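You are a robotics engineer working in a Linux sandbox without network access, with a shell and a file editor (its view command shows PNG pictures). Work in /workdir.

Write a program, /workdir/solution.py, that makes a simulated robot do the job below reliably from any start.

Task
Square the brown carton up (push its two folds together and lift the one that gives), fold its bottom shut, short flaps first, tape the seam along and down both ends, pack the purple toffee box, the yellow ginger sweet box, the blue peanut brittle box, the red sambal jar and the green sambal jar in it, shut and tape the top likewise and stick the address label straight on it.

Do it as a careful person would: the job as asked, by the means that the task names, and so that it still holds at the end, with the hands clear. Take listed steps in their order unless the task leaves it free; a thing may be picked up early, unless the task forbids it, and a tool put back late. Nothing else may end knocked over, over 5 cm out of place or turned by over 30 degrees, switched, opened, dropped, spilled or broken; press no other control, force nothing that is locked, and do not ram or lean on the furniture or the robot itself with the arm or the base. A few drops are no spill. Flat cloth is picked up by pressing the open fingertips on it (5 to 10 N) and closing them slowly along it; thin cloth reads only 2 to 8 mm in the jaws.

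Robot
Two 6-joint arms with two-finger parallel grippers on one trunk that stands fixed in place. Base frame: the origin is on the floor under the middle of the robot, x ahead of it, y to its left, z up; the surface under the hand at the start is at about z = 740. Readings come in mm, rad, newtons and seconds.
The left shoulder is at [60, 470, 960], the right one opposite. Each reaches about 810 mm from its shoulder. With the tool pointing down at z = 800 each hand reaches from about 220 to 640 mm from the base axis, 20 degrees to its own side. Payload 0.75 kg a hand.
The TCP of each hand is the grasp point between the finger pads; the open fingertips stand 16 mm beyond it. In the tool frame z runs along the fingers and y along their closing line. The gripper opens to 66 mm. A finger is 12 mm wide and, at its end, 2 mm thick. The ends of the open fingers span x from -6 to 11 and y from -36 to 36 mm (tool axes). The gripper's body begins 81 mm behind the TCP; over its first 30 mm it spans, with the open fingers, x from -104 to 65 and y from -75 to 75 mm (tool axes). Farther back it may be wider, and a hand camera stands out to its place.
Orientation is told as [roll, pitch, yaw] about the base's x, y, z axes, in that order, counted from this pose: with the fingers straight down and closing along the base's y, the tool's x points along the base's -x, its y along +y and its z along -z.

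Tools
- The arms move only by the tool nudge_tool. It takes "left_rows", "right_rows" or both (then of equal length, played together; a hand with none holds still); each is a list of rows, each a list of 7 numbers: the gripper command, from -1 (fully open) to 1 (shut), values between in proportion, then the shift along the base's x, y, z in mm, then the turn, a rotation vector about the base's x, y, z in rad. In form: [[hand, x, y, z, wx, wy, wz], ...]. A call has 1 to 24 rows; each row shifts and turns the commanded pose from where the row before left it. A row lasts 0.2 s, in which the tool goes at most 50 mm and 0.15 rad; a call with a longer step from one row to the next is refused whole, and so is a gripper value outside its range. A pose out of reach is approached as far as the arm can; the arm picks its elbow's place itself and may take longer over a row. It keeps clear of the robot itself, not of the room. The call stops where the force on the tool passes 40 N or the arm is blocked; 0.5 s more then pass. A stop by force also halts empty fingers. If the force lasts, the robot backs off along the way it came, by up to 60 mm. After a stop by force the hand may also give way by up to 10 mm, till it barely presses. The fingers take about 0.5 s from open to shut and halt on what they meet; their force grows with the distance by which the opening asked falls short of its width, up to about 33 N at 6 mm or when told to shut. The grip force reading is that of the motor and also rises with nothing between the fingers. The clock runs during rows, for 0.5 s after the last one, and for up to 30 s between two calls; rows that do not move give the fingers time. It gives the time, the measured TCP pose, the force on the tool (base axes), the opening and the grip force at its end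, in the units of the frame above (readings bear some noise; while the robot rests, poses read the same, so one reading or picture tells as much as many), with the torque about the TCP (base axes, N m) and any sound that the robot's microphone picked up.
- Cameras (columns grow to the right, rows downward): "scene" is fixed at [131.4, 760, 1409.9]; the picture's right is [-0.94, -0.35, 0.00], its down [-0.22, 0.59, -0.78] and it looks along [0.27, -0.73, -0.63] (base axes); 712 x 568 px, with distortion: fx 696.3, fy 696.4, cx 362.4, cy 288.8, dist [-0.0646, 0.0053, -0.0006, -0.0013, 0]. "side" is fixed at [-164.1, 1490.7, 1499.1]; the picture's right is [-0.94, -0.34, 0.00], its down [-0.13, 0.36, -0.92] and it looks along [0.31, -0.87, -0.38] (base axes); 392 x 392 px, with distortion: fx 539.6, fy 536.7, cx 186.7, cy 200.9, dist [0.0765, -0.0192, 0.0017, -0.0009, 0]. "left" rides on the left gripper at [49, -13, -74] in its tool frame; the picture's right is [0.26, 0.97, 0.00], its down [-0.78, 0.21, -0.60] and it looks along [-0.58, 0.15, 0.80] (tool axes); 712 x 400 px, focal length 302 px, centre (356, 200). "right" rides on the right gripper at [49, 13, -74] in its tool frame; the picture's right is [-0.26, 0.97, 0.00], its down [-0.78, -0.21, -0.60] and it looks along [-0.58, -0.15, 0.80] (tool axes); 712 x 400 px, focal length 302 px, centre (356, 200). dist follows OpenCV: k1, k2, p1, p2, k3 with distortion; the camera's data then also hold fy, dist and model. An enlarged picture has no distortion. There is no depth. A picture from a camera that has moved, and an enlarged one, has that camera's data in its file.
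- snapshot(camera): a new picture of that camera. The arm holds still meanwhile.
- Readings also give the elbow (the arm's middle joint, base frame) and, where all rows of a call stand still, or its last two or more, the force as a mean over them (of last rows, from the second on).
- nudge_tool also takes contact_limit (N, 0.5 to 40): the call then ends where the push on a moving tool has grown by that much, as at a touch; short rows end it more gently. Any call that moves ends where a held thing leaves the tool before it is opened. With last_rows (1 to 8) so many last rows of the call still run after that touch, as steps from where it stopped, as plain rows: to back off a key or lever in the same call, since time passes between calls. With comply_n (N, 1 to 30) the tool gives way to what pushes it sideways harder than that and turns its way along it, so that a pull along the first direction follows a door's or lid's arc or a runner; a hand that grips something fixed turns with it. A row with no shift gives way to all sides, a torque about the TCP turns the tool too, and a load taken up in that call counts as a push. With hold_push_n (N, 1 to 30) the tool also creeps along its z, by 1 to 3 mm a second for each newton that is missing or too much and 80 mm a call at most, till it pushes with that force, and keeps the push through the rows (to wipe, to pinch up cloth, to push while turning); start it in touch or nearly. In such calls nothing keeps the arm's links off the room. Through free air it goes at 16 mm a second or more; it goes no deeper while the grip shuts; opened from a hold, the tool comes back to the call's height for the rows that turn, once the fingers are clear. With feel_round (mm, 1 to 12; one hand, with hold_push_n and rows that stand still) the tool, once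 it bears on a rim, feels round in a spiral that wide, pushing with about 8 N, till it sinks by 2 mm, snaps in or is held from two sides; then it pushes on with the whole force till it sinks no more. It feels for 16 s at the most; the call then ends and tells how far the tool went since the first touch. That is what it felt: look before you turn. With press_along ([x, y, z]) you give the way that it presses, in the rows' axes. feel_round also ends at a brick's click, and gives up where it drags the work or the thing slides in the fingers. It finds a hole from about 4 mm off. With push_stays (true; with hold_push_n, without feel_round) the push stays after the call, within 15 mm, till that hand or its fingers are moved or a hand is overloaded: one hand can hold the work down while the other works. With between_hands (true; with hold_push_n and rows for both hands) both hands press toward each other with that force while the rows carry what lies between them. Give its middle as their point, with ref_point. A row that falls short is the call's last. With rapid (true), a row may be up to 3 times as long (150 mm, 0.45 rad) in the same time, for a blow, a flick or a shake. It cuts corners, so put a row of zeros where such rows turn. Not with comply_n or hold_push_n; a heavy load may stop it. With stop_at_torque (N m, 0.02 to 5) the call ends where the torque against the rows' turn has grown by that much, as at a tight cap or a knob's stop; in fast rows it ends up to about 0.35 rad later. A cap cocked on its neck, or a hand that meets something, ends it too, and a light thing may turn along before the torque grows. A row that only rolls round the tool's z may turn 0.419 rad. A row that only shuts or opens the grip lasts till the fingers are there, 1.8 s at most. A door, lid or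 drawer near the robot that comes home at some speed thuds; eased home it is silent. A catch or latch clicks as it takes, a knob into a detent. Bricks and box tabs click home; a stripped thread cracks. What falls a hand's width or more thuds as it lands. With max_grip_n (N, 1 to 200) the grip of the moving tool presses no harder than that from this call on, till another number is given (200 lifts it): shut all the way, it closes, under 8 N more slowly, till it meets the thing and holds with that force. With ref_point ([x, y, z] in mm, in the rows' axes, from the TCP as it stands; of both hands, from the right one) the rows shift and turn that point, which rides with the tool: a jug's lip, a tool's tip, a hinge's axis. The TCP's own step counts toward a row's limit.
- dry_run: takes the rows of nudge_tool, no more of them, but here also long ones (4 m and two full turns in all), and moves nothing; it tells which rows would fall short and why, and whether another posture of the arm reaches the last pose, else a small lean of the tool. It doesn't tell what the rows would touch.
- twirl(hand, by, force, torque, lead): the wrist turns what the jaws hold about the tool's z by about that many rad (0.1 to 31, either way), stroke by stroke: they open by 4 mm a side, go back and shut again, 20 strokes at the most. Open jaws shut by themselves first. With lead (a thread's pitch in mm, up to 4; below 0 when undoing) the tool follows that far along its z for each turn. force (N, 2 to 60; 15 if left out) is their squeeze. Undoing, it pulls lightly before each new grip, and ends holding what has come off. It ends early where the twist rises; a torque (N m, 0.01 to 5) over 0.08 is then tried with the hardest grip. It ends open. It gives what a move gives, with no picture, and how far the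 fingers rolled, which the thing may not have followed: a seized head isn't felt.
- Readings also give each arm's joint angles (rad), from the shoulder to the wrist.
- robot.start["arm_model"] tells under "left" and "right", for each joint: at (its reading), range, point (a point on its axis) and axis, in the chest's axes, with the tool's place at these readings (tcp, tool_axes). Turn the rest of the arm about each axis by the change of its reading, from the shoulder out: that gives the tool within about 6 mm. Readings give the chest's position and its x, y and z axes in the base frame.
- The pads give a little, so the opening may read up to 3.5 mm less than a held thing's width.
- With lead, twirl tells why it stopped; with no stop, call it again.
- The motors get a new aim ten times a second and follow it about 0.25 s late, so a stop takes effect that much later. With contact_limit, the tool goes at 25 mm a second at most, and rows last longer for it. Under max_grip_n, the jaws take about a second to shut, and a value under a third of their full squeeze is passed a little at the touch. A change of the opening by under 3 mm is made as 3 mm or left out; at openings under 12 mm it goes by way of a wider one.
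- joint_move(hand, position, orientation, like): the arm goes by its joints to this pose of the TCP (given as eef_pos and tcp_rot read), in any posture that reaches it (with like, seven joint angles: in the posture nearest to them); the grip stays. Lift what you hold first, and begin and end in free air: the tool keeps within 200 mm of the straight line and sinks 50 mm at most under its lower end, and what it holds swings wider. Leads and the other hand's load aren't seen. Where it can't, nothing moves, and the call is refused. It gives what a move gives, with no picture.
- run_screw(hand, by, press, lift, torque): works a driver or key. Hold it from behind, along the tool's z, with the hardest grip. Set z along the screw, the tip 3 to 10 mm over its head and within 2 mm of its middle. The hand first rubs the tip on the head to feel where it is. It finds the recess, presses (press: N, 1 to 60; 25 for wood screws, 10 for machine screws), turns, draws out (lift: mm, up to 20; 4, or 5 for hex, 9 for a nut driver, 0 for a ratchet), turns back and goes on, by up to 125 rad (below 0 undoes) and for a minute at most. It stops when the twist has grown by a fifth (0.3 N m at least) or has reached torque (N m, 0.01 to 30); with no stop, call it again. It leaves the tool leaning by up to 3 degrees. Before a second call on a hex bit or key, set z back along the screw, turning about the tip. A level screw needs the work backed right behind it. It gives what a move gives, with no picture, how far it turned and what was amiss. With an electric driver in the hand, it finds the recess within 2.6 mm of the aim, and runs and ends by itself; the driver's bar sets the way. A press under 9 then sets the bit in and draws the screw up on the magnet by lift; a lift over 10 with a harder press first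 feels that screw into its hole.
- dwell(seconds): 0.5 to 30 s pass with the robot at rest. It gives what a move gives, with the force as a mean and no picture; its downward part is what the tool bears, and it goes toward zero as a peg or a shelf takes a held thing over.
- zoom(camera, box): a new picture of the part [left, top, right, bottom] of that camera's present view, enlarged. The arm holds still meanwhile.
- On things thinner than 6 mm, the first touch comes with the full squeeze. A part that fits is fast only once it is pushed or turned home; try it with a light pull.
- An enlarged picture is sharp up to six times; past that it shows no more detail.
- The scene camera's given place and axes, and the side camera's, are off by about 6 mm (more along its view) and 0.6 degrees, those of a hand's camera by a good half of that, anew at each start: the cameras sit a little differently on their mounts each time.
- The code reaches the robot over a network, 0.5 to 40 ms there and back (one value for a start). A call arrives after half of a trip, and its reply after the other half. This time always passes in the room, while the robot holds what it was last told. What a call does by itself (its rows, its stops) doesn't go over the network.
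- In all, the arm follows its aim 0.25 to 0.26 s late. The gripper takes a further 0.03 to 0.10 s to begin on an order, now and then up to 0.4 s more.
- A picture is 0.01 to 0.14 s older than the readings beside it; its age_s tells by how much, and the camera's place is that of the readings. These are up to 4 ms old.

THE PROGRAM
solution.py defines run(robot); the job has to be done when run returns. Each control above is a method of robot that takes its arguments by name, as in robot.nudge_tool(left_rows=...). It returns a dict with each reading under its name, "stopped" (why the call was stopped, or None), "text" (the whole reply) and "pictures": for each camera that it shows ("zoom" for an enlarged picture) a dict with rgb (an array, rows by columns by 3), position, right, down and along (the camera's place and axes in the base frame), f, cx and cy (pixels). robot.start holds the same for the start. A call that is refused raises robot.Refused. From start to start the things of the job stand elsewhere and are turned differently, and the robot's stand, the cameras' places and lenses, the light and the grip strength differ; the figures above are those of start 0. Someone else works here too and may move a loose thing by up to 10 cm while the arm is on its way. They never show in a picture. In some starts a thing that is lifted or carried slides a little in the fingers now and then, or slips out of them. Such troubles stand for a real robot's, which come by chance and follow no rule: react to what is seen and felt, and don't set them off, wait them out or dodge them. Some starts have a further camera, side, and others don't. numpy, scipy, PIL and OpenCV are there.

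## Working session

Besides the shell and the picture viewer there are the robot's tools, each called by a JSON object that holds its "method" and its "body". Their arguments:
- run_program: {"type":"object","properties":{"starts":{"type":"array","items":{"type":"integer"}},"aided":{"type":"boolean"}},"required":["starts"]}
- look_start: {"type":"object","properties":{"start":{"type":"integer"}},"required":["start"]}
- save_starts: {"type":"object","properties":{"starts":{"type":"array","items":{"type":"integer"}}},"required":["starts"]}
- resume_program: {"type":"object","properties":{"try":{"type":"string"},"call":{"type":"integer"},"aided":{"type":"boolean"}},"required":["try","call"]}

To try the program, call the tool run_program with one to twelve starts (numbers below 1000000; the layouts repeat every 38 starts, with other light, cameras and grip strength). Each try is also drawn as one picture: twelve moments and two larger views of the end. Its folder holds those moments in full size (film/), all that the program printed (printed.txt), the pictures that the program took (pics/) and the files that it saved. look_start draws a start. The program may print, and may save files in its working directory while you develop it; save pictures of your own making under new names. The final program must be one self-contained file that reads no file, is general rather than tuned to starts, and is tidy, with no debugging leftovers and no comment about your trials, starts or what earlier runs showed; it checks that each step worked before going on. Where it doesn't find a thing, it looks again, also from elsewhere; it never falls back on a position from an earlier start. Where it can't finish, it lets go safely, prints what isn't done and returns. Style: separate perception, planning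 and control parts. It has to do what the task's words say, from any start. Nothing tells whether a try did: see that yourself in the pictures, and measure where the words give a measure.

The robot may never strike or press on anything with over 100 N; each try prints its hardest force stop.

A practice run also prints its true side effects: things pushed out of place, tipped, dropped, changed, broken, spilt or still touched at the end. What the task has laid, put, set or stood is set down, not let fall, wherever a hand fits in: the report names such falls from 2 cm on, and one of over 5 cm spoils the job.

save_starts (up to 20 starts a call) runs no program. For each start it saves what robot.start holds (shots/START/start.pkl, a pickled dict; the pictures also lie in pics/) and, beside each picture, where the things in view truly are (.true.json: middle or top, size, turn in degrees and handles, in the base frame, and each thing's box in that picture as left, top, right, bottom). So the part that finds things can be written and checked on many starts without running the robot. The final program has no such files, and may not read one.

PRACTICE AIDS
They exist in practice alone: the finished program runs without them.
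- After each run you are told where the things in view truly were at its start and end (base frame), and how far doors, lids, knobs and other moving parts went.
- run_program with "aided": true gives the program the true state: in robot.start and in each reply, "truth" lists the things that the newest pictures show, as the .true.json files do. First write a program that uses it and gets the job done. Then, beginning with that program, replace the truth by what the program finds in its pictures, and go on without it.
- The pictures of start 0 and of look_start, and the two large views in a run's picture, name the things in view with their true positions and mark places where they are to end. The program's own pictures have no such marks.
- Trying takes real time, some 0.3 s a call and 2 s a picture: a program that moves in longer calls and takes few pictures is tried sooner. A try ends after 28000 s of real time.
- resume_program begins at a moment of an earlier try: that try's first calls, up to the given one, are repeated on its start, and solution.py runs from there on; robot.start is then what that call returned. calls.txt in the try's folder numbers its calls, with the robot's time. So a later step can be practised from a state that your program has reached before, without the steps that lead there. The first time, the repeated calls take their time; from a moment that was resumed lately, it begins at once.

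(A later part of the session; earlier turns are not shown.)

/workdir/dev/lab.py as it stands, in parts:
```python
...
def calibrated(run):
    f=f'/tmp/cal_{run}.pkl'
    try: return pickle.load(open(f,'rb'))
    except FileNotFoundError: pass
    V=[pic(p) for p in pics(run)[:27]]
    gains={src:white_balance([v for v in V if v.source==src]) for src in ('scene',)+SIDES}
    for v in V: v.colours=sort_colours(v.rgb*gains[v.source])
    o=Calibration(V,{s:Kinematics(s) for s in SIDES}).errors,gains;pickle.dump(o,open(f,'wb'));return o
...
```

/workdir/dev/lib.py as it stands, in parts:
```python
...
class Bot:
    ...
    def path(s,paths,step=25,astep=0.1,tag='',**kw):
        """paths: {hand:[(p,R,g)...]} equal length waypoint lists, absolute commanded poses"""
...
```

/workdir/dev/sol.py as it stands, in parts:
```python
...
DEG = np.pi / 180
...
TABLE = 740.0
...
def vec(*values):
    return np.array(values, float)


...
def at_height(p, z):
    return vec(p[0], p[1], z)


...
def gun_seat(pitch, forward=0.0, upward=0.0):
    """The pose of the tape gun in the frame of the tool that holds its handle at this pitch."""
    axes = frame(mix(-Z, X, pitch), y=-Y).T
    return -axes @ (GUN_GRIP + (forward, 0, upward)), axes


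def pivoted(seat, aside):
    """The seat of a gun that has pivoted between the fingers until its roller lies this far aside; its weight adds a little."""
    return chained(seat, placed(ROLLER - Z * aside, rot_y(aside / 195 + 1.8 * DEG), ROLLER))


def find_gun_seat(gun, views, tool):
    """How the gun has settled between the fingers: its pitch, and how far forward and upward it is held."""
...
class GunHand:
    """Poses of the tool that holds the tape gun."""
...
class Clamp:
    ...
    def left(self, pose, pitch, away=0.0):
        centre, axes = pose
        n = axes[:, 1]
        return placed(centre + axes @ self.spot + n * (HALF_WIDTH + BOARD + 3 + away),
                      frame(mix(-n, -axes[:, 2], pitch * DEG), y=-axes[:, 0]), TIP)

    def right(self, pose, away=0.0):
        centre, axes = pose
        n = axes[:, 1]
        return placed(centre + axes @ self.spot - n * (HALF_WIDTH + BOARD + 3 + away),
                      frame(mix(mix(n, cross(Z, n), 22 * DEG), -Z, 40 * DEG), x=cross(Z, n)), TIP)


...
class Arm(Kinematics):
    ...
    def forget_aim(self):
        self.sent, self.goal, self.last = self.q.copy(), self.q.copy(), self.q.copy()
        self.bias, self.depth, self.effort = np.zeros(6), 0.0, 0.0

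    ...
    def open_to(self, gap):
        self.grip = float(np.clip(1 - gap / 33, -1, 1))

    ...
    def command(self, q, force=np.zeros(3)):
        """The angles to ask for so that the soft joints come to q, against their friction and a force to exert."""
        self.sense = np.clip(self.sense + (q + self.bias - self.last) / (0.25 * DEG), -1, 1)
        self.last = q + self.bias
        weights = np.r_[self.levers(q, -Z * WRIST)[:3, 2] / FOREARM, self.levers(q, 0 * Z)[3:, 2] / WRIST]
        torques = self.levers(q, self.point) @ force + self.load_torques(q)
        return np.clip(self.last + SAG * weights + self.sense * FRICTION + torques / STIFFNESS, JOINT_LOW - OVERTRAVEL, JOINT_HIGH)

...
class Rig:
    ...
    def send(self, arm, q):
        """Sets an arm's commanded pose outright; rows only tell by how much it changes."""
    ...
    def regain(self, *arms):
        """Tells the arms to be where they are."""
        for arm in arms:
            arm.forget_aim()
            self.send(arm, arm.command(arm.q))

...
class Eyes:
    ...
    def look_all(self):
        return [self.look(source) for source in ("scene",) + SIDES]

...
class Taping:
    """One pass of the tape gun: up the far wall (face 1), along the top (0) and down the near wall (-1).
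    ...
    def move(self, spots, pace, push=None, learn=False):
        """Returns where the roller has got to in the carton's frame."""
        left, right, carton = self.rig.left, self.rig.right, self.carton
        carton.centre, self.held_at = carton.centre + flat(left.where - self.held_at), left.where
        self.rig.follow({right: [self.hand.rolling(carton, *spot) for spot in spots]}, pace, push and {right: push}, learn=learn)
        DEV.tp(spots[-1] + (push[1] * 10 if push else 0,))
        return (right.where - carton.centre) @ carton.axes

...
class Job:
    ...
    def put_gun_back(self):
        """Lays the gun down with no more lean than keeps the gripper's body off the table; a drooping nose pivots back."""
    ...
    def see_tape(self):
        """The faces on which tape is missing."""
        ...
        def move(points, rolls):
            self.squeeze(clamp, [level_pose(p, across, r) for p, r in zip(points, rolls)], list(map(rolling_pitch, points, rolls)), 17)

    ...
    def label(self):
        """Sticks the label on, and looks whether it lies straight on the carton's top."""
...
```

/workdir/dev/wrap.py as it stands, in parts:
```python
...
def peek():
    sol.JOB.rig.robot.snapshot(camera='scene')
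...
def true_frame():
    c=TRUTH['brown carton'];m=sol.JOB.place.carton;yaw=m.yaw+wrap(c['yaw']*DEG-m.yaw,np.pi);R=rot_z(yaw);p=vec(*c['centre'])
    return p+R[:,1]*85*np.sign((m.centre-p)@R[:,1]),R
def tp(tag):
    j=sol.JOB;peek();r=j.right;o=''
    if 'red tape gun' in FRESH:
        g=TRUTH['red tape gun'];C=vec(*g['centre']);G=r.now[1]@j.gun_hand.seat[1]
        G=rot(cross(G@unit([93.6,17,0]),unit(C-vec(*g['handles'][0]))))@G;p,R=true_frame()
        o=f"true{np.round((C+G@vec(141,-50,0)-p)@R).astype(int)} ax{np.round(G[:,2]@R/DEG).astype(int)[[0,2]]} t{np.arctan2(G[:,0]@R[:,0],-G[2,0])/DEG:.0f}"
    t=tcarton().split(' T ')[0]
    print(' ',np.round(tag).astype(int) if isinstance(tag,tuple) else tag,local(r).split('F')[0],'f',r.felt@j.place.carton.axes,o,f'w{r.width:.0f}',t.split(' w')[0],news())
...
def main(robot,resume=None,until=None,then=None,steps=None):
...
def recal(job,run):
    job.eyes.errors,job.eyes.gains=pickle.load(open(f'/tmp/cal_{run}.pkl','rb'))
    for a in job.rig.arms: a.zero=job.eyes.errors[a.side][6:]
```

View /workdir/dev/v.png

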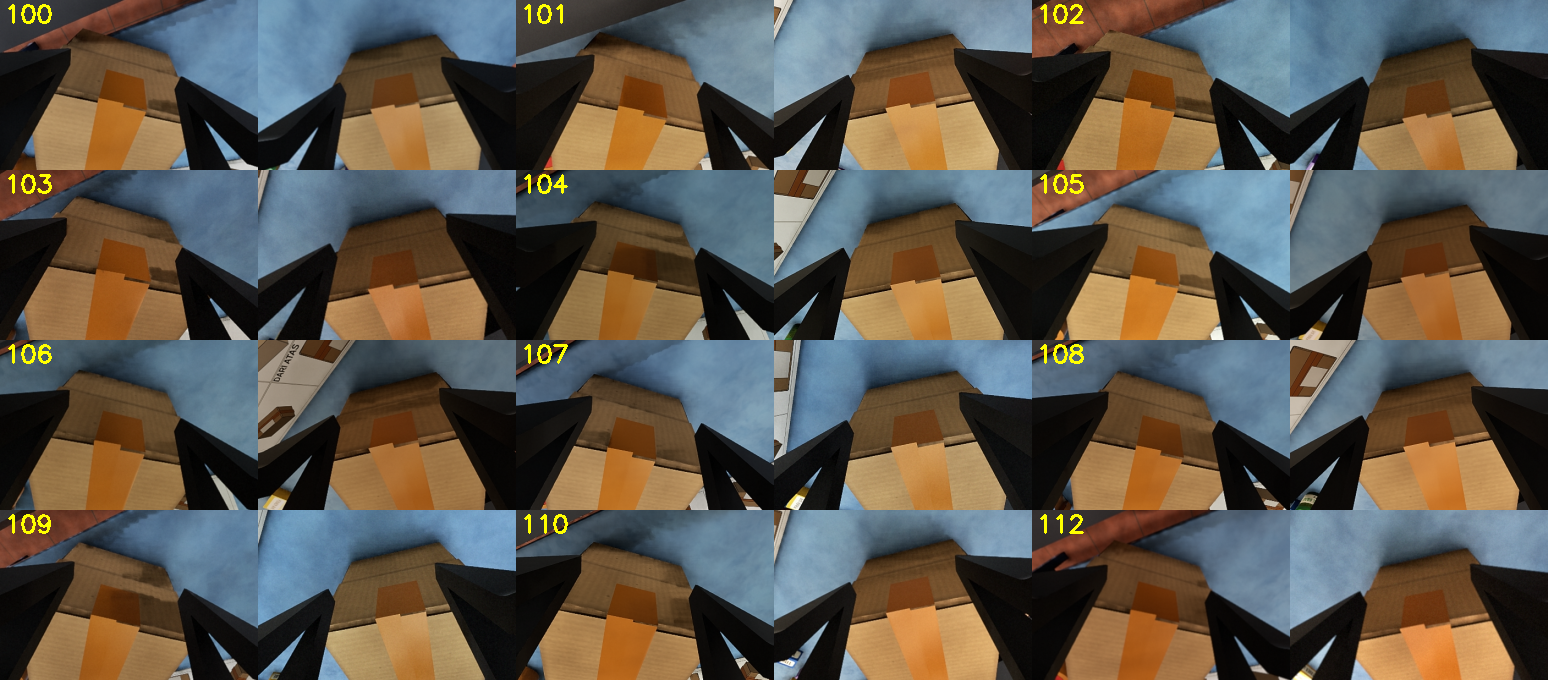

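```bash
cd /workdir; python3 dev/events.py 130; python3 dev/events.py 133; python3 - <<'E'
import cv2,numpy as np,glob
rows=[]
for s,n in ((104,331),(109,622),(112,643)):
    ims=[cv2.imread(glob.glob(f'/workdir/runs/146_start{s}/pics/{n+k:03d}_*.png')[0])[20:400,130:580] for k in (1,2)]
    r=np.vstack(ims);cv2.putText(r,str(s),(4,22),0,0.8,(0,255,255),2);rows.append(r)
cv2.imwrite('/workdir/dev/v.png',np.hstack(rows))
E
```

```text
76 700 dwells [(483, 3.5)] checks [(355, 1047), (425, 1047), (689, 964)]
77 682 dwells [] checks [(322, 1054), (667, 970)]
78 635 dwells [] checks [(362, 1044), (619, 959)]
79 601 dwells [] checks [(329, 1050), (587, 969)]
80 618 dwells [] checks [(347, 1049), (607, 968)]
81 616 dwells [(395, 3.5)] checks [(312, 1051), (591, 967)]
82 606 dwells [] checks [(331, 1050), (589, 969)]
83 409 dwells [(379, 3.5)] checks [(343, 1048)]
84 683 dwells [(402, 3.5)] checks [(318, 1048), (388, 1049), (663, 966)]
85 658 dwells [(85, 3.5)] checks [(380, 1046), (633, 967)]
86 676 dwells [(71, 3.5), (137, 3.5), (442, 3.5), (603, 2.5)] checks [(379, 1048), (661, 964)]
87 642 dwells [] checks [(364, 1043), (629, 966)]
88 755 dwells [] checks [(377, 1045), (637, 959), (712, 961), (791, 961)]
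89 753 dwells [] checks [(386, 1044), (655, 965), (731, 965)]
90 658 dwells [(340, 3.5), (359, 3.5)] checks [(310, 1047), (635, 965)]
91 651 dwells [(119, 3.5), (269, 2.5)] checks [(376, 1050), (636, 966)]
92 73 dwells [] checks []
93 600 dwells [] checks [(325, 1049), (576, 968)]
94 617 dwells [] checks [(346, 1047), (602, 963)]
95 664 dwells [(411, 3.5), (444, 3.5)] checks [(363, 1048), (652, 966)]
96 613 dwells [] checks [(338, 1048), (599, 967)]
97 318 dwells [] checks []
98 626 dwells [] checks [(346, 1054), (602, 972)]
99 638 dwells [(99, 3.5)] checks [(360, 1056), (623, 971)]
```

View /workdir/dev/v.png

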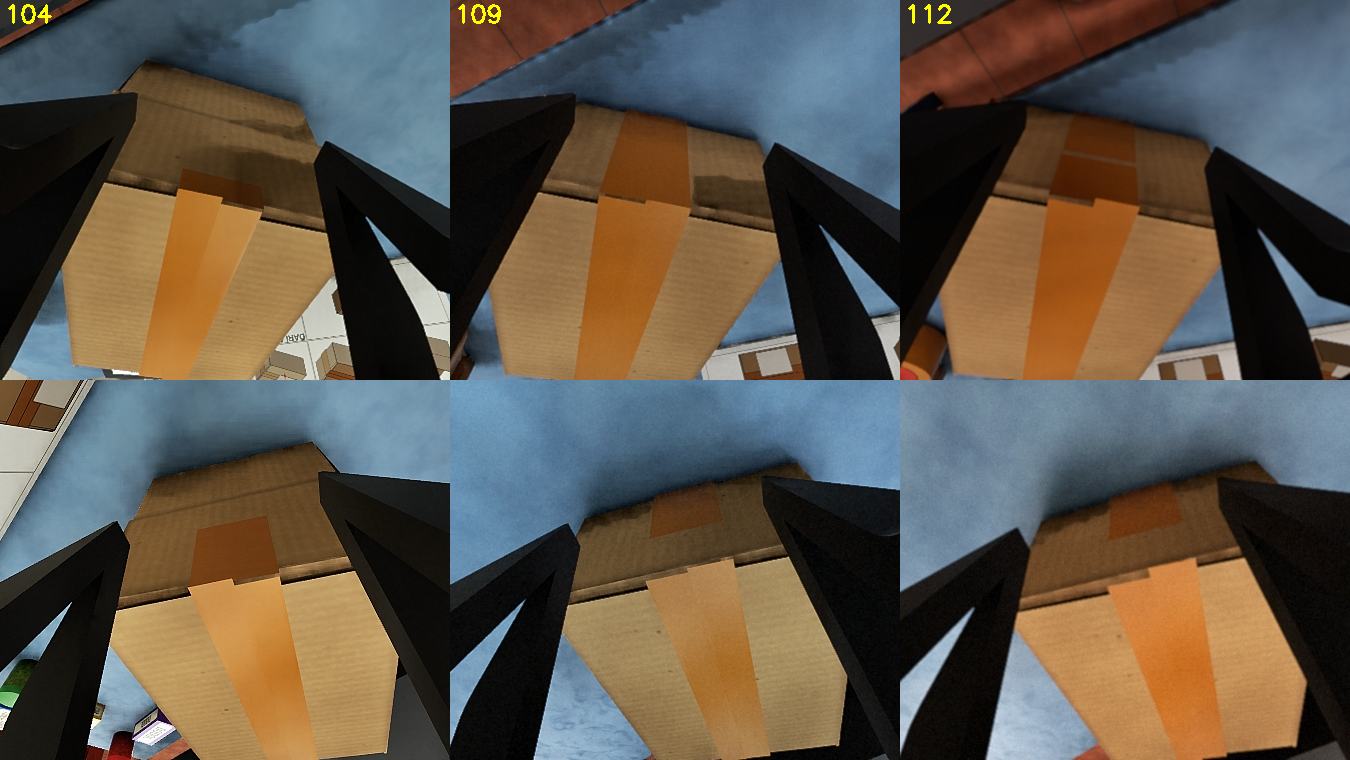

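```bash
cd /workdir; python3 - <<'E'
import glob,json,numpy as np
for d in ['133_start88','133_start89','146_start109','146_start112','146_start102','146_start103','146_start108','146_start110','146_start107']:
    C=[l.split() for l in open(f'runs/{d}/calls.txt') if l[0].isdigit()];t=[float(c[1]) for c in C];k=[c[3] for c in C]
    cre=[i for i in range(1,len(C)) if k[i]=='dwell' and t[i]-t[i-1]>7.5][-1]
    # first long run of nudges after three snapshots
    for i in range(cre,len(C)-40):
        if k[i-3:i]==['snapshot']*3 and 'snapshot' not in k[i:i+30]:
            j=i
            while k[j]!='snapshot': j+=1
            print(d,C[i][0],j-i,' '.join(f'{t[m]-t[m-1]:.1f}' for m in range(i,i+22)));break
E
head -3 runs/146_start109/calls.txt; ls runs/146_start109; grep -h -B1 -A5 "^  bring" runs/135*/log.txt runs/137*/log.txt | grep "^  \[136" | cut -c1-140 | head -40
```

```text
133_start88 547 48 1.4 2.2 0.7 0.7 1.5 0.9 1.6 0.7 1.5 1.6 0.7 1.1 1.2 1.1 1.9 2.4 0.9 1.4 2.3 0.9 1.0 1.9
133_start89 558 55 1.2 2.1 0.8 1.5 1.2 1.3 1.0 1.1 1.5 1.7 0.8 1.1 1.2 0.7 2.2 2.3 1.0 1.3 2.3 1.2 0.9 1.9
146_start109 533 48 1.1 2.0 1.5 1.2 1.5 1.0 1.5 1.8 0.7 1.2 1.3 0.8 2.1 2.5 1.0 1.1 2.4 1.1 0.9 0.8 1.9 2.4
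146_start112 554 49 1.0 1.9 1.6 1.3 1.3 0.9 1.5 1.7 0.7 1.0 1.1 0.7 1.9 2.2 1.0 1.3 2.5 0.9 0.9 0.8 1.7 2.1
146_start102 494 49 1.1 2.0 0.8 1.5 1.2 1.3 1.0 1.5 1.5 0.8 0.9 1.4 0.8 2.0 2.3 1.0 1.3 2.4 1.1 1.0 1.9 2.1
146_start103 511 54 1.3 1.9 0.7 0.8 1.3 1.2 1.3 1.0 0.9 1.7 1.6 0.7 1.0 1.1 0.7 2.2 2.3 1.0 1.3 2.1 1.0 0.9
146_start108 546 50 1.2 1.7 1.0 1.5 1.2 1.3 0.9 1.6 1.5 0.8 1.1 1.3 0.8 2.1 2.4 0.9 1.3 2.4 1.1 1.0 1.9 2.3
146_start110 503 48 1.2 1.9 0.8 1.5 1.2 1.5 1.0 1.7 1.9 0.7 1.4 1.4 0.8 2.3 2.4 0.9 1.4 2.4 0.9 1.0 0.7 2.0
146_start107 513 49 1.1 1.8 1.3 1.2 1.7 1.0 1.5 1.8 0.7 0.9 1.4 0.7 2.0 2.3 1.0 1.1 2.2 1.1 0.9 0.8 1.9 2.2
1 0.8 s joint_move
2 1.5 s joint_move
3 4.3 s nudge_tool
calls.txt
film
film.png
pics
printed.txt
solution.py
  [136   2 -19  35] R[128   2   4]m[ 7 -2 -2] f [3.6 0.9 1.5] true[139   4   5] ax[-1 -5] t-20 w22 T[339, -153, 876] -39/90 
  [136  13 -19  40] R[126  -1  11]m[10  1  2] f [ 3.2  0.2 -1.5] true[139   2  11] ax[-1 -4] t-18 w22 T[339, -153, 876] -39/90 
  [136  13 -19  48] R[125   0  16]m[11  0 -3] f [5.4 1.1 1.2] true[140   1  12] ax[-1 -5] t-17 w22 T[339, -153, 876] -39/90  rip
  [136  38 -19  40] R[123  -1  39]m[13  1 -1] f [ 3.6 -0.6 -0.9] true[138   3  37] ax[ 0 -5] t-18 w22 T[339, -153, 876] -39/90  rip
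  [136  44 -19  25] R[123   2  49]m[12 -2 -5] f [3.7 1.2 0.4] true[140   4  46] ax[ 0 -6] t-17 w22 T[339, -153, 876] -39/90 
  [136   2 -19  35] R[135   0   3]m[ 1  0 -1] f [4.7 1.3 0. ] true[134   3   3] ax[ 0 -4] t-18 w22 T[353, -161, 792] 142/90  rip
  [136  13 -19  40] R[133  -1  12]m[3 1 1] f [ 3.6 -0.7 -0.1] true[136   4  10] ax[ 0 -4] t-18 w22 T[353, -161, 792] 142/90 
  [136  38 -19  40] R[133  -2  38]m[3 2 0] f [ 4.   0.3 -1.7] true[135   4  37] ax[-1 -5] t-18 w22 T[353, -161, 792] 142/90  rip
  [136  44 -19  25] R[132   0  45]m[ 4  0 -1] f [ 2.  -0.3 -0.5] true[135   6  43] ax[ 0 -5] t-17 w22 T[353, -161, 792] 142/90 
  [136  69 -12   5] R[129   0  70]m[ 6  0 -1] f [0.8 0.9 0.5] true[132   7  69] ax[ 0 -5] t-11 w22 T[353, -161, 792] 142/90 
  [136   2 -19  35] R[135   0   5]m[ 1  0 -3] f [ 4.6  0.9 -0.1] true[139   1   7] ax[-2 -4] t-18 w22 T[296, -101, 876] -35/90 
  [136  13 -19  40] R[133  -1  17]m[ 2  1 -4] f [ 4.1 -0.6 -0.8] true[140   2  17] ax[-2 -4] t-18 w22 T[296, -101, 876] -35/90  rip
  [136  38 -19  40] R[133  -2  38]m[2 2 0] f [ 3.3  0.5 -1.3] true[141   0  38] ax[-1 -4] t-17 w22 T[296, -101, 876] -35/90  rip
  [136  44 -19  25] R[133  -2  45]m[ 2  2 -1] f [ 2.4 -0.1 -1.3] true[140  -1  44] ax[-1 -4] t-17 w22 T[296, -101, 876] -35/90 
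  [136  69 -12   5] R[131  -1  71]m[ 5  1 -2] f [ 0.   0.4 -0.1] true[138   1  72] ax[-1 -4] t-10 w22 T[296, -101, 876] -35/90 
  [136   2 -19  35] R[135  -1   2]m[1 1 0] f [ 4.5  1.5 -0.5] true[135   1   6] ax[-2 -2] t-17 w22 T[313, -90, 792] 144/90  rip
  [136  13 -19  40] R[134  -2  12]m[2 2 1] f [ 3.6  0.1 -1.5] true[135   1  15] ax[-1 -3] t-17 w22 T[313, -90, 792] 144/90 
  [136  38 -19  40] R[134  -1  37]m[2 1 1] f [ 3.1  0.6 -1.5] true[134   1  41] ax[-1 -3] t-17 w22 T[313, -90, 792] 144/90 
  [136  38 -19  48] R[134  -1  39]m[ 2  1 -1] f [ 4.7  0.9 -1.4] true[135   0  42] ax[-2 -2] t-16 w22 T[313, -90, 792] 144/90  rip
  [136  44 -19  25] R[132  -1  44]m[3 1 0] f [ 2.9  1.2 -0.7] true[135   2  47] ax[-1 -3] t-16 w22 T[313, -90, 792] 144/90 
  [136   2 -19  35] R[137   1   2]m[-1 -1  0] f [ 5.1  1.  -0.2] true[136   3   2] ax[-1 -6] t-18 w22 T[361, -155, 792] 145/90  rip
  [136  13 -19  40] R[135   0  12]m[0 0 1] f [ 3.1  0.3 -1.7] true[138   5  10] ax[ 0 -6] t-17 w22 T[361, -155, 792] 145/90 
  [136  38 -19  40] R[136   0  36]m[0 0 2] f [ 3.7 -0.3 -0.7] true[136   3  34] ax[-1 -6] t-18 w22 T[361, -155, 792] 145/90 
  [136  38 -19  48] R[134   0  38]m[1 0 0] f [ 4.8  0.5 -0.8] true[137   5  36] ax[-1 -6] t-17 w22 T[361, -155, 792] 145/90  rip
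  [136  44 -19  25] R[135   1  44]m[ 1 -1  0] f [ 2.9  0.8 -0.6] true[137   4  42] ax[-1 -6] t-17 w22 T[361, -155, 792] 145/90 
```

```bash
cd /workdir/dev; grep -n "def calibrated" -A14 lab.py; grep -n "def num" -A10 lab.py; grep -n "def job_of" -A6 lab.py; sed -n 528,541p ../runs/146_start109/calls.txt | tr '\n' ';'; ls ../runs/146_start109/pics/5[3-9]*png
```

```text
36:def calibrated(run):
37-    f=f'/tmp/cal_{run}.pkl'
38-    try: return pickle.load(open(f,'rb'))
39-    except FileNotFoundError: pass
40-    V=[pic(p) for p in pics(run)[:27]]
41-    gains={src:white_balance([v for v in V if v.source==src]) for src in ('scene',)+SIDES}
42-    for v in V: v.colours=sort_colours(v.rgb*gains[v.source])
43-    o=Calibration(V,{s:Kinematics(s) for s in SIDES}).errors,gains;pickle.dump(o,open(f,'wb'));return o
44-def num(run,*n):
45-    e,g=calibrated(run);return [pic(glob.glob(f'/workdir/runs/{run}/pics/{k:03d}_*.png')[0],e,g) for k in n]
44:def num(run,*n):
45-    e,g=calibrated(run);return [pic(glob.glob(f'/workdir/runs/{run}/pics/{k:03d}_*.png')[0],e,g) for k in n]
21:def job_of(run,step=None):
22-    f=glob.glob(f'/workdir/runs/{run}/st_{step or "*"}.pkl');return pickle.load(open(sorted(f)[0],'rb'))
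23-def survey_of(run):
24-    j=job_of(run)[0];V=[pic(p,j.eyes.errors) for p in pics(run)[:27]]
25-    gains={src:white_balance([v for v in V if v.source==src]) for src in ('scene',)+SIDES}
26-    for v in V: v.gains=gains[v.source];v.colours=sort_colours(v.rgb*v.gains)
27-    return V
528 903.3 s nudge_tool;529 905.1 s nudge_tool;530 905.1 s snapshot;531 905.2 s snapshot;532 905.2 s snapshot;533 906.3 s nudge_tool;534 908.3 s nudge_tool;535 909.8 s nudge_tool;536 911.0 s nudge_tool;537 912.5 s nudge_tool;538 913.5 s nudge_tool;539 915.0 s nudge_tool;540 916.8 s nudge_tool;541 917.5 s nudge_tool;../runs/146_start109/pics/542_scene.png
../runs/146_start109/pics/543_left.png
../runs/146_start109/pics/544_right.png
../runs/146_start109/pics/556_scene.png
../runs/146_start109/pics/557_left.png
../runs/146_start109/pics/558_right.png
../runs/146_start109/pics/560_right.png
../runs/146_start109/pics/561_scene.png
../runs/146_start109/pics/570_scene.png
../runs/146_start109/pics/571_left.png
../runs/146_start109/pics/572_right.png
```

```bash
cd /workdir/dev; cat > /tmp/a.py <<'E'
from lab import *
calibrated('146_start109')
E
PYTHONPATH=.:$PYTHONPATH python3 /tmp/a.py; cd ..; cat > solution.py <<'E'
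import sys,os;sys.path.insert(0,'/workdir/dev')
from wrap import *
def then(job):
    recal(job,'146_start109');rig,left,right,place=job.rig,job.left,job.right,job.place
    print([l for l in job.rig.robot.start['text'].split('\n') if 'heard' in l]);rig.heard='';peek()
    place.gun.place,place.gun.yaw=vec(425,-466,TABLE),10*DEG;place.label.place,place.label.yaw=vec(664,-318,TABLE),-76*DEG;place.clutter=None
    p,R=true_frame();c=place.carton;c.centre,c.axes=at_height(p,c.centre[2]),R
    left.forget_aim();rig.send(left,left.command(left.q,-Z*17))
    right.open_to(0);right.forget_aim()
    job.gun_grip=find_gun_seat(place.gun,job.eyes.look_all(),right.now);job.gun_hand=GunHand(right,pivoted(gun_seat(*job.gun_grip),7))
    tp('first press');print(TRUTH['red tape gun'])
    rig.regain(right)
    t=Taping(rig,c,job.gun_hand,[-1,0]);left.bias=left.bias*0
    for up,n in ((13,4),(13,5),(38,4),(38,5),(44,2.5)): t.move([(t.WALL,up,-19)],7,(-c.axes[:,0],n),True)
    ow=Taping.on_wall;first=[1]
    t.on_wall=lambda f,h,k: None if f==1 else ow(t,f,h,k)
    line,settle=rig.line,rig.settle
    def skip(*a,**k): rig.line,rig.settle=line,(lambda *a,**k: setattr(rig,'settle',settle))
    rig.line=skip
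    t.run();del rig.line,rig.settle
    job.put_gun_back();print(job.see_tape())
def run(robot): main(robot,resume='135_start88:shut_top',steps=[],then=then)
E
```

```text
(no output)
```

{"method": "resume_program", "body": {"try": "146_start109", "call": 535, "aided": true}}

```text
start 109: the program ran to its end; ended at 999 s after 82 calls; force stops 0; side effects: none; picture: runs/147_start109/film.png
truly, at the start (base frame, mm): brown carton middle [412.0, -54.0, 742.0], turned -108.0 degrees; purple toffee box middle [352.0, 208.0, 756.0], turned 121.0 degrees; brown carton inside top [369.0, -40.0, 828.0], turned -108.0 degrees; yellow ginger sweet box middle [506.0, 371.0, 755.0], turned 27.0 degrees; blue peanut brittle box middle [582.0, 159.0, 757.0], turned -83.0 degrees; red sambal jar middle [488.0, 243.0, 770.0], turned -102.0 degrees; green sambal jar middle [340.0, 359.0, 770.0], turned 7.0 degrees; address label middle [664.0, -318.0, 815.0], turned -76.0 degrees; brown carton front bottom flap middle [322.0, -25.0, 742.0], turned to 0.0 degrees (shut 90.0, open 0.0); brown carton left bottom flap middle [337.0, 7.0, 749.0], turned to 0.0 degrees (shut 90.0, open 0.0); brown carton left wall middle [422.0, -20.0, 749.0], turned to 2.0 degrees (shut 90.0, open 0.0); brown carton back bottom flap middle [271.0, -187.0, 752.0], turned to 0.0 degrees (shut 90.0, open 0.0); brown carton back wall middle [360.0, -216.0, 752.0], turned to 178.0 degrees (shut 90.0, open 0.0); brown carton right bottom flap middle [264.0, -222.0, 745.0], turned to -0.0 degrees (shut 90.0, open 0.0); brown carton right wall middle [350.0, -249.0, 745.0], turned to 2.0 degrees (shut 90.0, open 0.0); brown carton front top flap middle [501.0, -82.0, 742.0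], turned to 0.0 degrees (shut 90.0, open 0.0)
truly, at the end (base frame, mm): brown carton middle [351.0, -162.0, 792.0], turned 142.0 degrees; purple toffee box middle [421.0, -63.0, 763.0], turned -38.0 degrees; brown carton inside top [404.0, -94.0, 748.0], turned 142.0 degrees; yellow ginger sweet box middle [416.0, -46.0, 794.0], turned -37.0 degrees; blue peanut brittle box middle [372.0, -127.0, 765.0], turned 144.0 degrees; red sambal jar middle [363.0, 2.0, 777.0], turned -169.0 degrees; green sambal jar middle [308.0, -67.0, 777.0], turned -16.0 degrees; address label middle [664.0, -318.0, 815.0], turned -76.0 degrees; brown carton right top flap middle [341.0, -44.0, 839.0], turned to 90.0 degrees (shut 90.0, open 0.0); brown carton left top flap middle [465.0, -142.0, 839.0], turned to 90.0 degrees (shut 90.0, open 0.0); brown carton right wall middle [307.0, -18.0, 792.0], turned to 88.9 degrees (shut 90.0, open 0.0); brown carton left wall middle [499.0, -168.0, 792.0], turned to 88.9 degrees (shut 90.0, open 0.0); brown carton right bottom flap middle [341.0, -44.0, 745.0], turned to 89.7 degrees (shut 90.0, open 0.0); brown carton left bottom flap middle [465.0, -142.0, 745.0], turned to 89.7 degrees (shut 90.0, open 0.0); brown carton back top flap middle [429.0, -57.0, 843.0], turned to 90.3 degrees (shut 90.0, open 0.0); brown carton front top flap middle [377.0, -128.0, 843.0], turned to 90.2 degrees (shut 90.0, open 0.0)
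truly, parts that move: brown carton front bottom flap turns from 90 (shut) to 0 (open) degrees: 0 at the start, -2.8 to 90.3 on the way, 90 at the end; brown carton left bottom flap turns from 90 (shut) to 0 (open) degrees: 0 at the start, 0 to 150.5 on the way, 89.7 at the end; brown carton left wall turns from 90 (shut) to 0 (open) degrees: 2 at the start, 2 to 135 on the way, 88.9 at the end; brown carton back bottom flap turns from 90 (shut) to 0 (open) degrees: 0 at the start, -2.6 to 90.3 on the way, 90 at the end; brown carton back wall turns from 90 (shut) to 0 (open) degrees: 178 at the start, 45 to 178 on the way, 91.1 at the end; brown carton right bottom flap turns from 90 (shut) to 0 (open) degrees: -0 at the start, -0 to 146 on the way, 89.7 at the end; brown carton right wall turns from 90 (shut) to 0 (open) degrees: 2 at the start, 2 to 135 on the way, 88.9 at the end; brown carton front top flap turns from 90 (shut) to 0 (open) degrees: 0 at the start, -0.1 to 90.4 on the way, 90.2 at the end
```

```bash
cd /workdir; cp dev/cand4.py solution.py; cat runs/147*/log.txt | cut -c1-260
```

```text
['heard: rip']
  LAG right 183
   seat 47.12 [-1.9  0.8] 51258.0 0.96
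  first press R[134  -6  -3]m[0 0 0] f [4.9 1.3 0.2] true[135   1   0] ax[0 2] t-18 w22 T[351, -162, 792] 142/90 
{'name': 'red tape gun', 'centre': [585.0, -231.0, 910.0], 'size': [307.0, 125.0, 58.0], 'yaw': 147.0, 'tilt': 88, 'foot_top_z': [744.0, 1076.0], 'handles': [[597.0, -237.0, 1004.0]]}
  [136  13 -19  40] R[133  -1   9]m[3 1 4] f [ 3.  -0.6 -1.6] true[135   3  10] ax[0 1] t-19 w22 T[351, -162, 792] 142/90 
  [136  13 -19  50] R[131   2  13]m[ 5 -2  0] f [5.7 1.3 1. ] true[137   9  12] ax[-1  0] t-17 w22 T[351, -162, 792] 142/90  snap, rip
  [136  38 -19  40] R[128   0  35]m[8 0 3] f [ 3.   0.5 -1.6] true[135   6  34] ax[0 1] t-16 w22 T[351, -162, 792] 142/90 
  [136  38 -19  50] R[127   0  38]m[8 0 0] f [6.6 1.6 0.5] true[136   8  36] ax[ 0 -1] t-15 w22 T[351, -162, 792] 142/90  rip
  [136  44 -19  25] R[127   0  41]m[8 0 3] f [ 2.3 -0.9 -0.9] true[135   5  41] ax[0 0] t-16 w22 T[351, -162, 792] 142/90 
  [136  69 -12   5] R[124   1  68]m[12 -1  1] f [ 0.7  2.2 -0.1] true[125   8  70] ax[0 0] t-11 w22 T[351, -162, 792] 142/90 
  [104  70  -5   0] R[103   2  68]m[ 1 -2  2] f [0.9 2.1 0.5] true[103   8  71] ax[0 0] t-4 w22 T[351, -162, 792] 142/90 
  [103  65  -3  40] R[107  -1  62]m[-4  1  3] f [1.3 1.  4.4] true[105   4  65] ax[0 0] t-2 w22 T[351, -162, 792] 142/90 
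  [107  65  -3  60] R[106  -1  62]m[1 1 3] f [-0.4 -1.1  4.4] true[106   4  64] ax[0 0] t-3 w22 T[351, -162, 792] 142/90  rip
  [107  65  -3  60] R[108   0  62]m[-1  0  3] f [ 0.1 -0.6  4. ] true[103   5  66] ax[0 0] t-4 w22 T[351, -162, 792] 142/90 
  [80 65  2 60] R[84 -1 62]m[-4  1  3] f [1.4 2.8 5.2] true[81  3 65] ax[-1  0] t2 w22 T[351, -162, 792] 142/90  rip
  [45 65  8 60] R[50 -1 62]m[-5  1  3] f [1.6 2.2 6.2] true[47  3 65] ax[0 0] t8 w22 T[351, -162, 792] 142/90  rip
  [20 65 13 60] R[23 -1 62]m[-3  1  3] f [1.2 2.4 5.8] true[19  3 65] ax[0 1] t12 w22 T[351, -162, 792] 142/90  rip
  [-8 65 20 60] R[-6 -2 63]m[-2  2  2] f [0.8 0.8 8.7] true[-10   2  65] ax[0 0] t20 w22 T[351, -162, 792] 142/90  rip
  [-40  65  28  60] R[-38  -2  62]m[-2  2  3] f [ 0.5 -0.7  6. ] true[-40   2  65] ax[0 0] t29 w22 T[351, -162, 792] 142/90  rip
  [-75  65  37  60] R[-72  -2  62]m[-3  2  3] f [ 1.5 -1.2  5.8] true[-75   2  65] ax[0 0] t37 w22 T[351, -162, 792] 142/90  rip
  [-98  65  43  60] R[-97  -2  62]m[-1  2  3] f [ 1.2 -0.8  5.9] true[-99   2  65] ax[0 0] t43 w22 T[351, -162, 792] 142/90  rip
  [-111   65   46   60] R[-109   -1   62]m[-2  0  3] f [ 1.4 -0.6  6.2] true[-111    2   66] ax[0 0] t46 w22 T[351, -162, 792] 142/90  rip
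  [-132   65   50   40] R[-137   -5   52]m[ 5  5 13] f [ 1.5  0.6 -1.3] true[-141   -2   54] ax[0 1] t49 w22 T[351, -162, 792] 142/90 
  [-138   45   56    0] R[-137    0   49]m[ 0  0 -4] f [ 1.1 -0.7 -0. ] true[-142    4   50] ax[0 0] t56 w22 T[351, -162, 792] 142/90 
  [-136   44   58   35] R[-132   -1   47]m[-4  1 -3] f [-2.3 -0.8 -0.4] true[-137    3   46] ax[0 0] t57 w22 T[351, -162, 792] 142/90  rip
  [-136   37   58   40] R[-129    0   39]m[-6  0 -2] f [-3.8  0.6  1.1] true[-137    2   37] ax[0 0] t57 w22 T[351, -162, 792] 142/90 
  [-136   13   58   40] R[-129    0   18]m[-7  0 -5] f [-4.3  0.4  1.5] true[-136    2   14] ax[0 0] t56 w22 T[351, -162, 792] 142/90  rip
  [-136    2   58   25] R[-129    0    5]m[-7  0 -3] f [-2.3 -0.1  1.4] true[-137    4    2] ax[0 0] t56 w22 T[351, -162, 792] 142/90 
  [736]  heard: snap
  [-240  110   10    0] R[-243   -3  106]m[3 3 4] f [-0.3 -0.4 -1.3] true[-252    0  110] ax[0 1] t7 w22 T[351, -162, 792] 142/90  snap
   M[402 -96 794] yaw-38 cor90 up[90 90 90 90] lo[90 90 90 90] sh0.99 | T[351, -162, 792] 142/90 w89,89 B 90 90 90~ 90~ T 90 90 90 90
   tape [22 24 25 26 26 26 26 26 26 26 27 26 26 26 25 25 23 23 23 22 22 23 24 23 26 25 25 24 23 21 19 18 18 17 18 19 33] {-1: array([28., 27., 28., 29.], dtype=float32), 1: array([26., 26., 29., 29.], dtype=float32)}
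[]
== then 754
```

```bash
cd /workdir; cmp solution.py dev/cand4.py && echo same; wc solution.py; python3 dev/unused.py; ls src; cat src/44*
```

```text
same
  2871  17285 141993 solution.py
unused []
undefined set()
attr never read set()
longest 148
10_geometry.py
20_perception.py
22_models.py
24_carton.py
30_planning.py
32_hands.py
40_control.py
44_taping.py
50_job.py
52_square.py
54_flaps.py
56_tape.py
58_move.py
60_pack.py
62_label.py
90_steps.py
def hold_down(rig, pose):
    rig.line({rig.left: shifted(pose, Z * 12)})
    rig.line({rig.left: pose}, 10)
    rig.press({rig.left: (-Z, Taping.HOLD)}, 2)


class Taping:
    """One pass of the tape gun: up the far wall (face 1), along the top (0) and down the near wall (-1).

    The left hand holds the carton down, and so also tells when it slides. A spot is (along, up, tilt of the gun).
    """

    HOLD, WALL, OVER = 17, END + ROLLER_RADIUS, TOP + ROLLER_RADIUS

    def __init__(self, rig, carton, hand, bare):
        self.rig, self.carton, self.hand, self.bare = rig, carton, hand, bare
        self.held_at = rig.left.where

    def move(self, spots, pace, push=None, learn=False):
        """Returns where the roller has got to in the carton's frame."""
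        left, right, carton = self.rig.left, self.rig.right, self.carton
        carton.centre, self.held_at = carton.centre + flat(left.where - self.held_at), left.where
        self.rig.follow({right: [self.hand.rolling(carton, *spot) for spot in spots]}, pace, push and {right: push}, learn=learn)
        DEV.tp(spots[-1] + (push[1] * 10 if push else 0,))
        return (right.where - carton.centre) @ carton.axes

    def back_up(self, face):
        """The left hand leans against the push that is to come."""
        left = self.rig.left
        self.rig.follow({left: [left.aim]}, push={left: (-Z, self.HOLD)}, brace={left: self.carton.axes[:, 0] * face * 3.5}, learn=False)

    def on_top(self, stops, newtons=6.0):
        for along in stops:
            spot = along, self.OVER, np.interp(along, (-112, 25, 110), (46, 12, -4))
            if self.move([spot], 7, (-Z, newtons), True)[2] < self.OVER - 15:
                raise Astray("the roller has run off the top")

    def on_wall(self, face, heights, tilt):
        """Where the wall is bare, it is pressed harder until tape is heard to come off the roll."""
        rig, inward, before = self.rig, -self.carton.axes[:, 0] * face, self.rig.heard.count("rip")
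        rig.right.depth = 2.0

        def press(up, newtons):
            if self.move([(face * self.WALL, up, tilt)], 7, (inward, newtons), True)[0] * face < self.WALL - 32:
                raise Astray("the roller has run off the wall")

        press(heights[0], 3.5)
        for count, up in enumerate(heights[1:-1], 1):
            for newtons in (4.0, 4.8, 5.5, 6.2, 7.0):
                press(up, newtons)
                if newtons > 5 and face not in self.bare or rig.heard.count("rip") >= before + count:
                    break
            rig.right.effort = min(rig.right.effort, 0.0)
        press(heights[-1], 2.5)

    def run(self):
        rig, left = self.rig, self.rig.left
        self.back_up(1)
        rig.line({rig.right: self.hand.rolling(self.carton, self.WALL + 14, 2, -18)}, 15)
        rig.settle(rig.right, within=3, tries=2)
        self.on_wall(1, (2, 13, 38, 44), -19)
        self.move([(self.WALL, self.OVER + 4, -12)], 7, (-self.carton.axes[:, 0], 0.5))
        for more in (5, 10, 16):
            if self.move([(END - 20, self.OVER + more, -5)], 10)[0] < END - 10:
                break
        self.back_up(0)
        self.on_top([END - 21], 4.0)
        self.on_top([END - 17, END - 17, 80, 45])
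        if left.width > 10:
            rig.follow({left: [left.aim]})
            rig.line({left: shifted(left.aim, Z * 25)}, 10)
            left.open_to(0)
            hold_down(rig, beside_seam(self.carton))
            self.held_at = left.where
        self.on_top([20, -8, -40, -75, -98, -111])
        self.move([(-END - 8, self.OVER, 50)], 7, (-Z, 4.0))
        for more in (2, 7, 13):
            if self.move([(-self.WALL - more, TOP + 4, 53), (-self.WALL - more, TOP - 8, 56)], 10)[2] < TOP - 2:
                break
        self.back_up(-1)
        self.on_wall(-1, (44, 37, 13, 2), 58)
        self.move([(-155, 4, 50), (-185, 10, 35), (-215, 25, 22), (-235, 55, 12), (-240, 110, 10)], 10)
        rig.follow({left: [left.now, shifted(left.now, Z * 20), shifted(left.now, Z * 60 + self.carton.axes[:, 1] * 30)]}, 15, learn=False)

    def lift(self):
        """Takes the gun off the carton, wherever it is."""
        right, carton = self.rig.right, self.carton
        along = (right.where - carton.centre) @ carton.axes[:, 0]
        away = shifted(right.now, carton.axes[:, 0] * 30 * np.sign(along) * (abs(along) > 90))
        self.rig.follow({right: [away, shifted(away, Z * (carton.centre[2] + 110 - right.where[2]))]}, 12, learn=False)
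```

```bash
cd /workdir; python3 -m py_compile solution.py && echo compiles; grep -nE "DEV|truth|open\(|pickle|imwrite|\.save\(|TODO|debug|np\.load|imread" solution.py; echo ---imports; grep -nE "^(import|from) " solution.py; echo ---comments; grep -nE "#" solution.py | head -30; echo ---words; grep -niE "trial|earlier run|start [0-9]|practice" solution.py; echo ---tail; tail -45 solution.py
```

```text
compiles
---imports
6:import contextlib
7:import copy
8:import functools
9:import itertools
10:import re
12:import cv2
13:import numpy as np
14:from scipy.optimize import minimize
15:from scipy.spatial import cKDTree
16:from scipy.spatial.transform import Rotation
---comments
18:# ======================================================================================================
19:# Geometry and kinematics
20:# ======================================================================================================
211:# ======================================================================================================
212:# Perception
213:# ======================================================================================================
960:# ======================================================================================================
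961:# Planning
962:# ======================================================================================================
1484:# ======================================================================================================
1485:# Control
1486:# ======================================================================================================
1876:# ======================================================================================================
1877:# The job
1878:# ======================================================================================================
---words
---tail

    def give_up(self):
        """Puts what the hands hold back where they took it, and takes them clear."""
        rig = self.rig
        for arm in rig.arms:
            with contextlib.suppress(Trouble):
                rig.regain(arm)
                if arm.source:
                    rig.line({arm: shifted(arm.aim, Z * 60)}, 15)
                    way = [(0, [shifted(arm.source, Z * 70), arm.source], None)]
                    rig.go(arm, best_way(arm, way)[2], self.place.obstacles(), 10, CARRYING_PACE)
                    rig.line({arm: arm.source}, 10)
                    arm.unload()
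                    rig.set_fingers({arm: 66})
                rig.line({arm: shifted(arm.aim, Z * 70 - arm.aim[1][:, 2] * 30)}, 15)
        if self.work is not None:
            self.watch()


STEPS = [(Job.survey, "find the things"),
         (Job.clear_room, "clear the place of work"),
         (Job.square_up, "square the carton up"),
         (Job.stand_up, "stand it bottom up"),
         (Job.shut_bottom, "fold the bottom shut"),
         (Job.tape, "tape the bottom"),
         (Job.turn_over, "turn the carton over"),
         (Job.pack, "pack the goods"),
         (Job.bring_back, "bring the carton within reach of both hands"),
         (Job.shut_top, "fold the top shut"),
         (Job.tape_top, "tape the top"),
         (Job.label, "stick the label on")]


def run(robot):
    job = Job(robot)
    for k, (step, _) in enumerate(STEPS):
        try:
            step(job)
        except Exception as trouble:
            print("Stopped:", trouble)
            print("Not done:", "; ".join(words for _, words in STEPS[k:]))
            with contextlib.suppress(Trouble, robot.Refused):
                job.give_up()
            return
    print("The carton is packed, taped and labelled.")
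```

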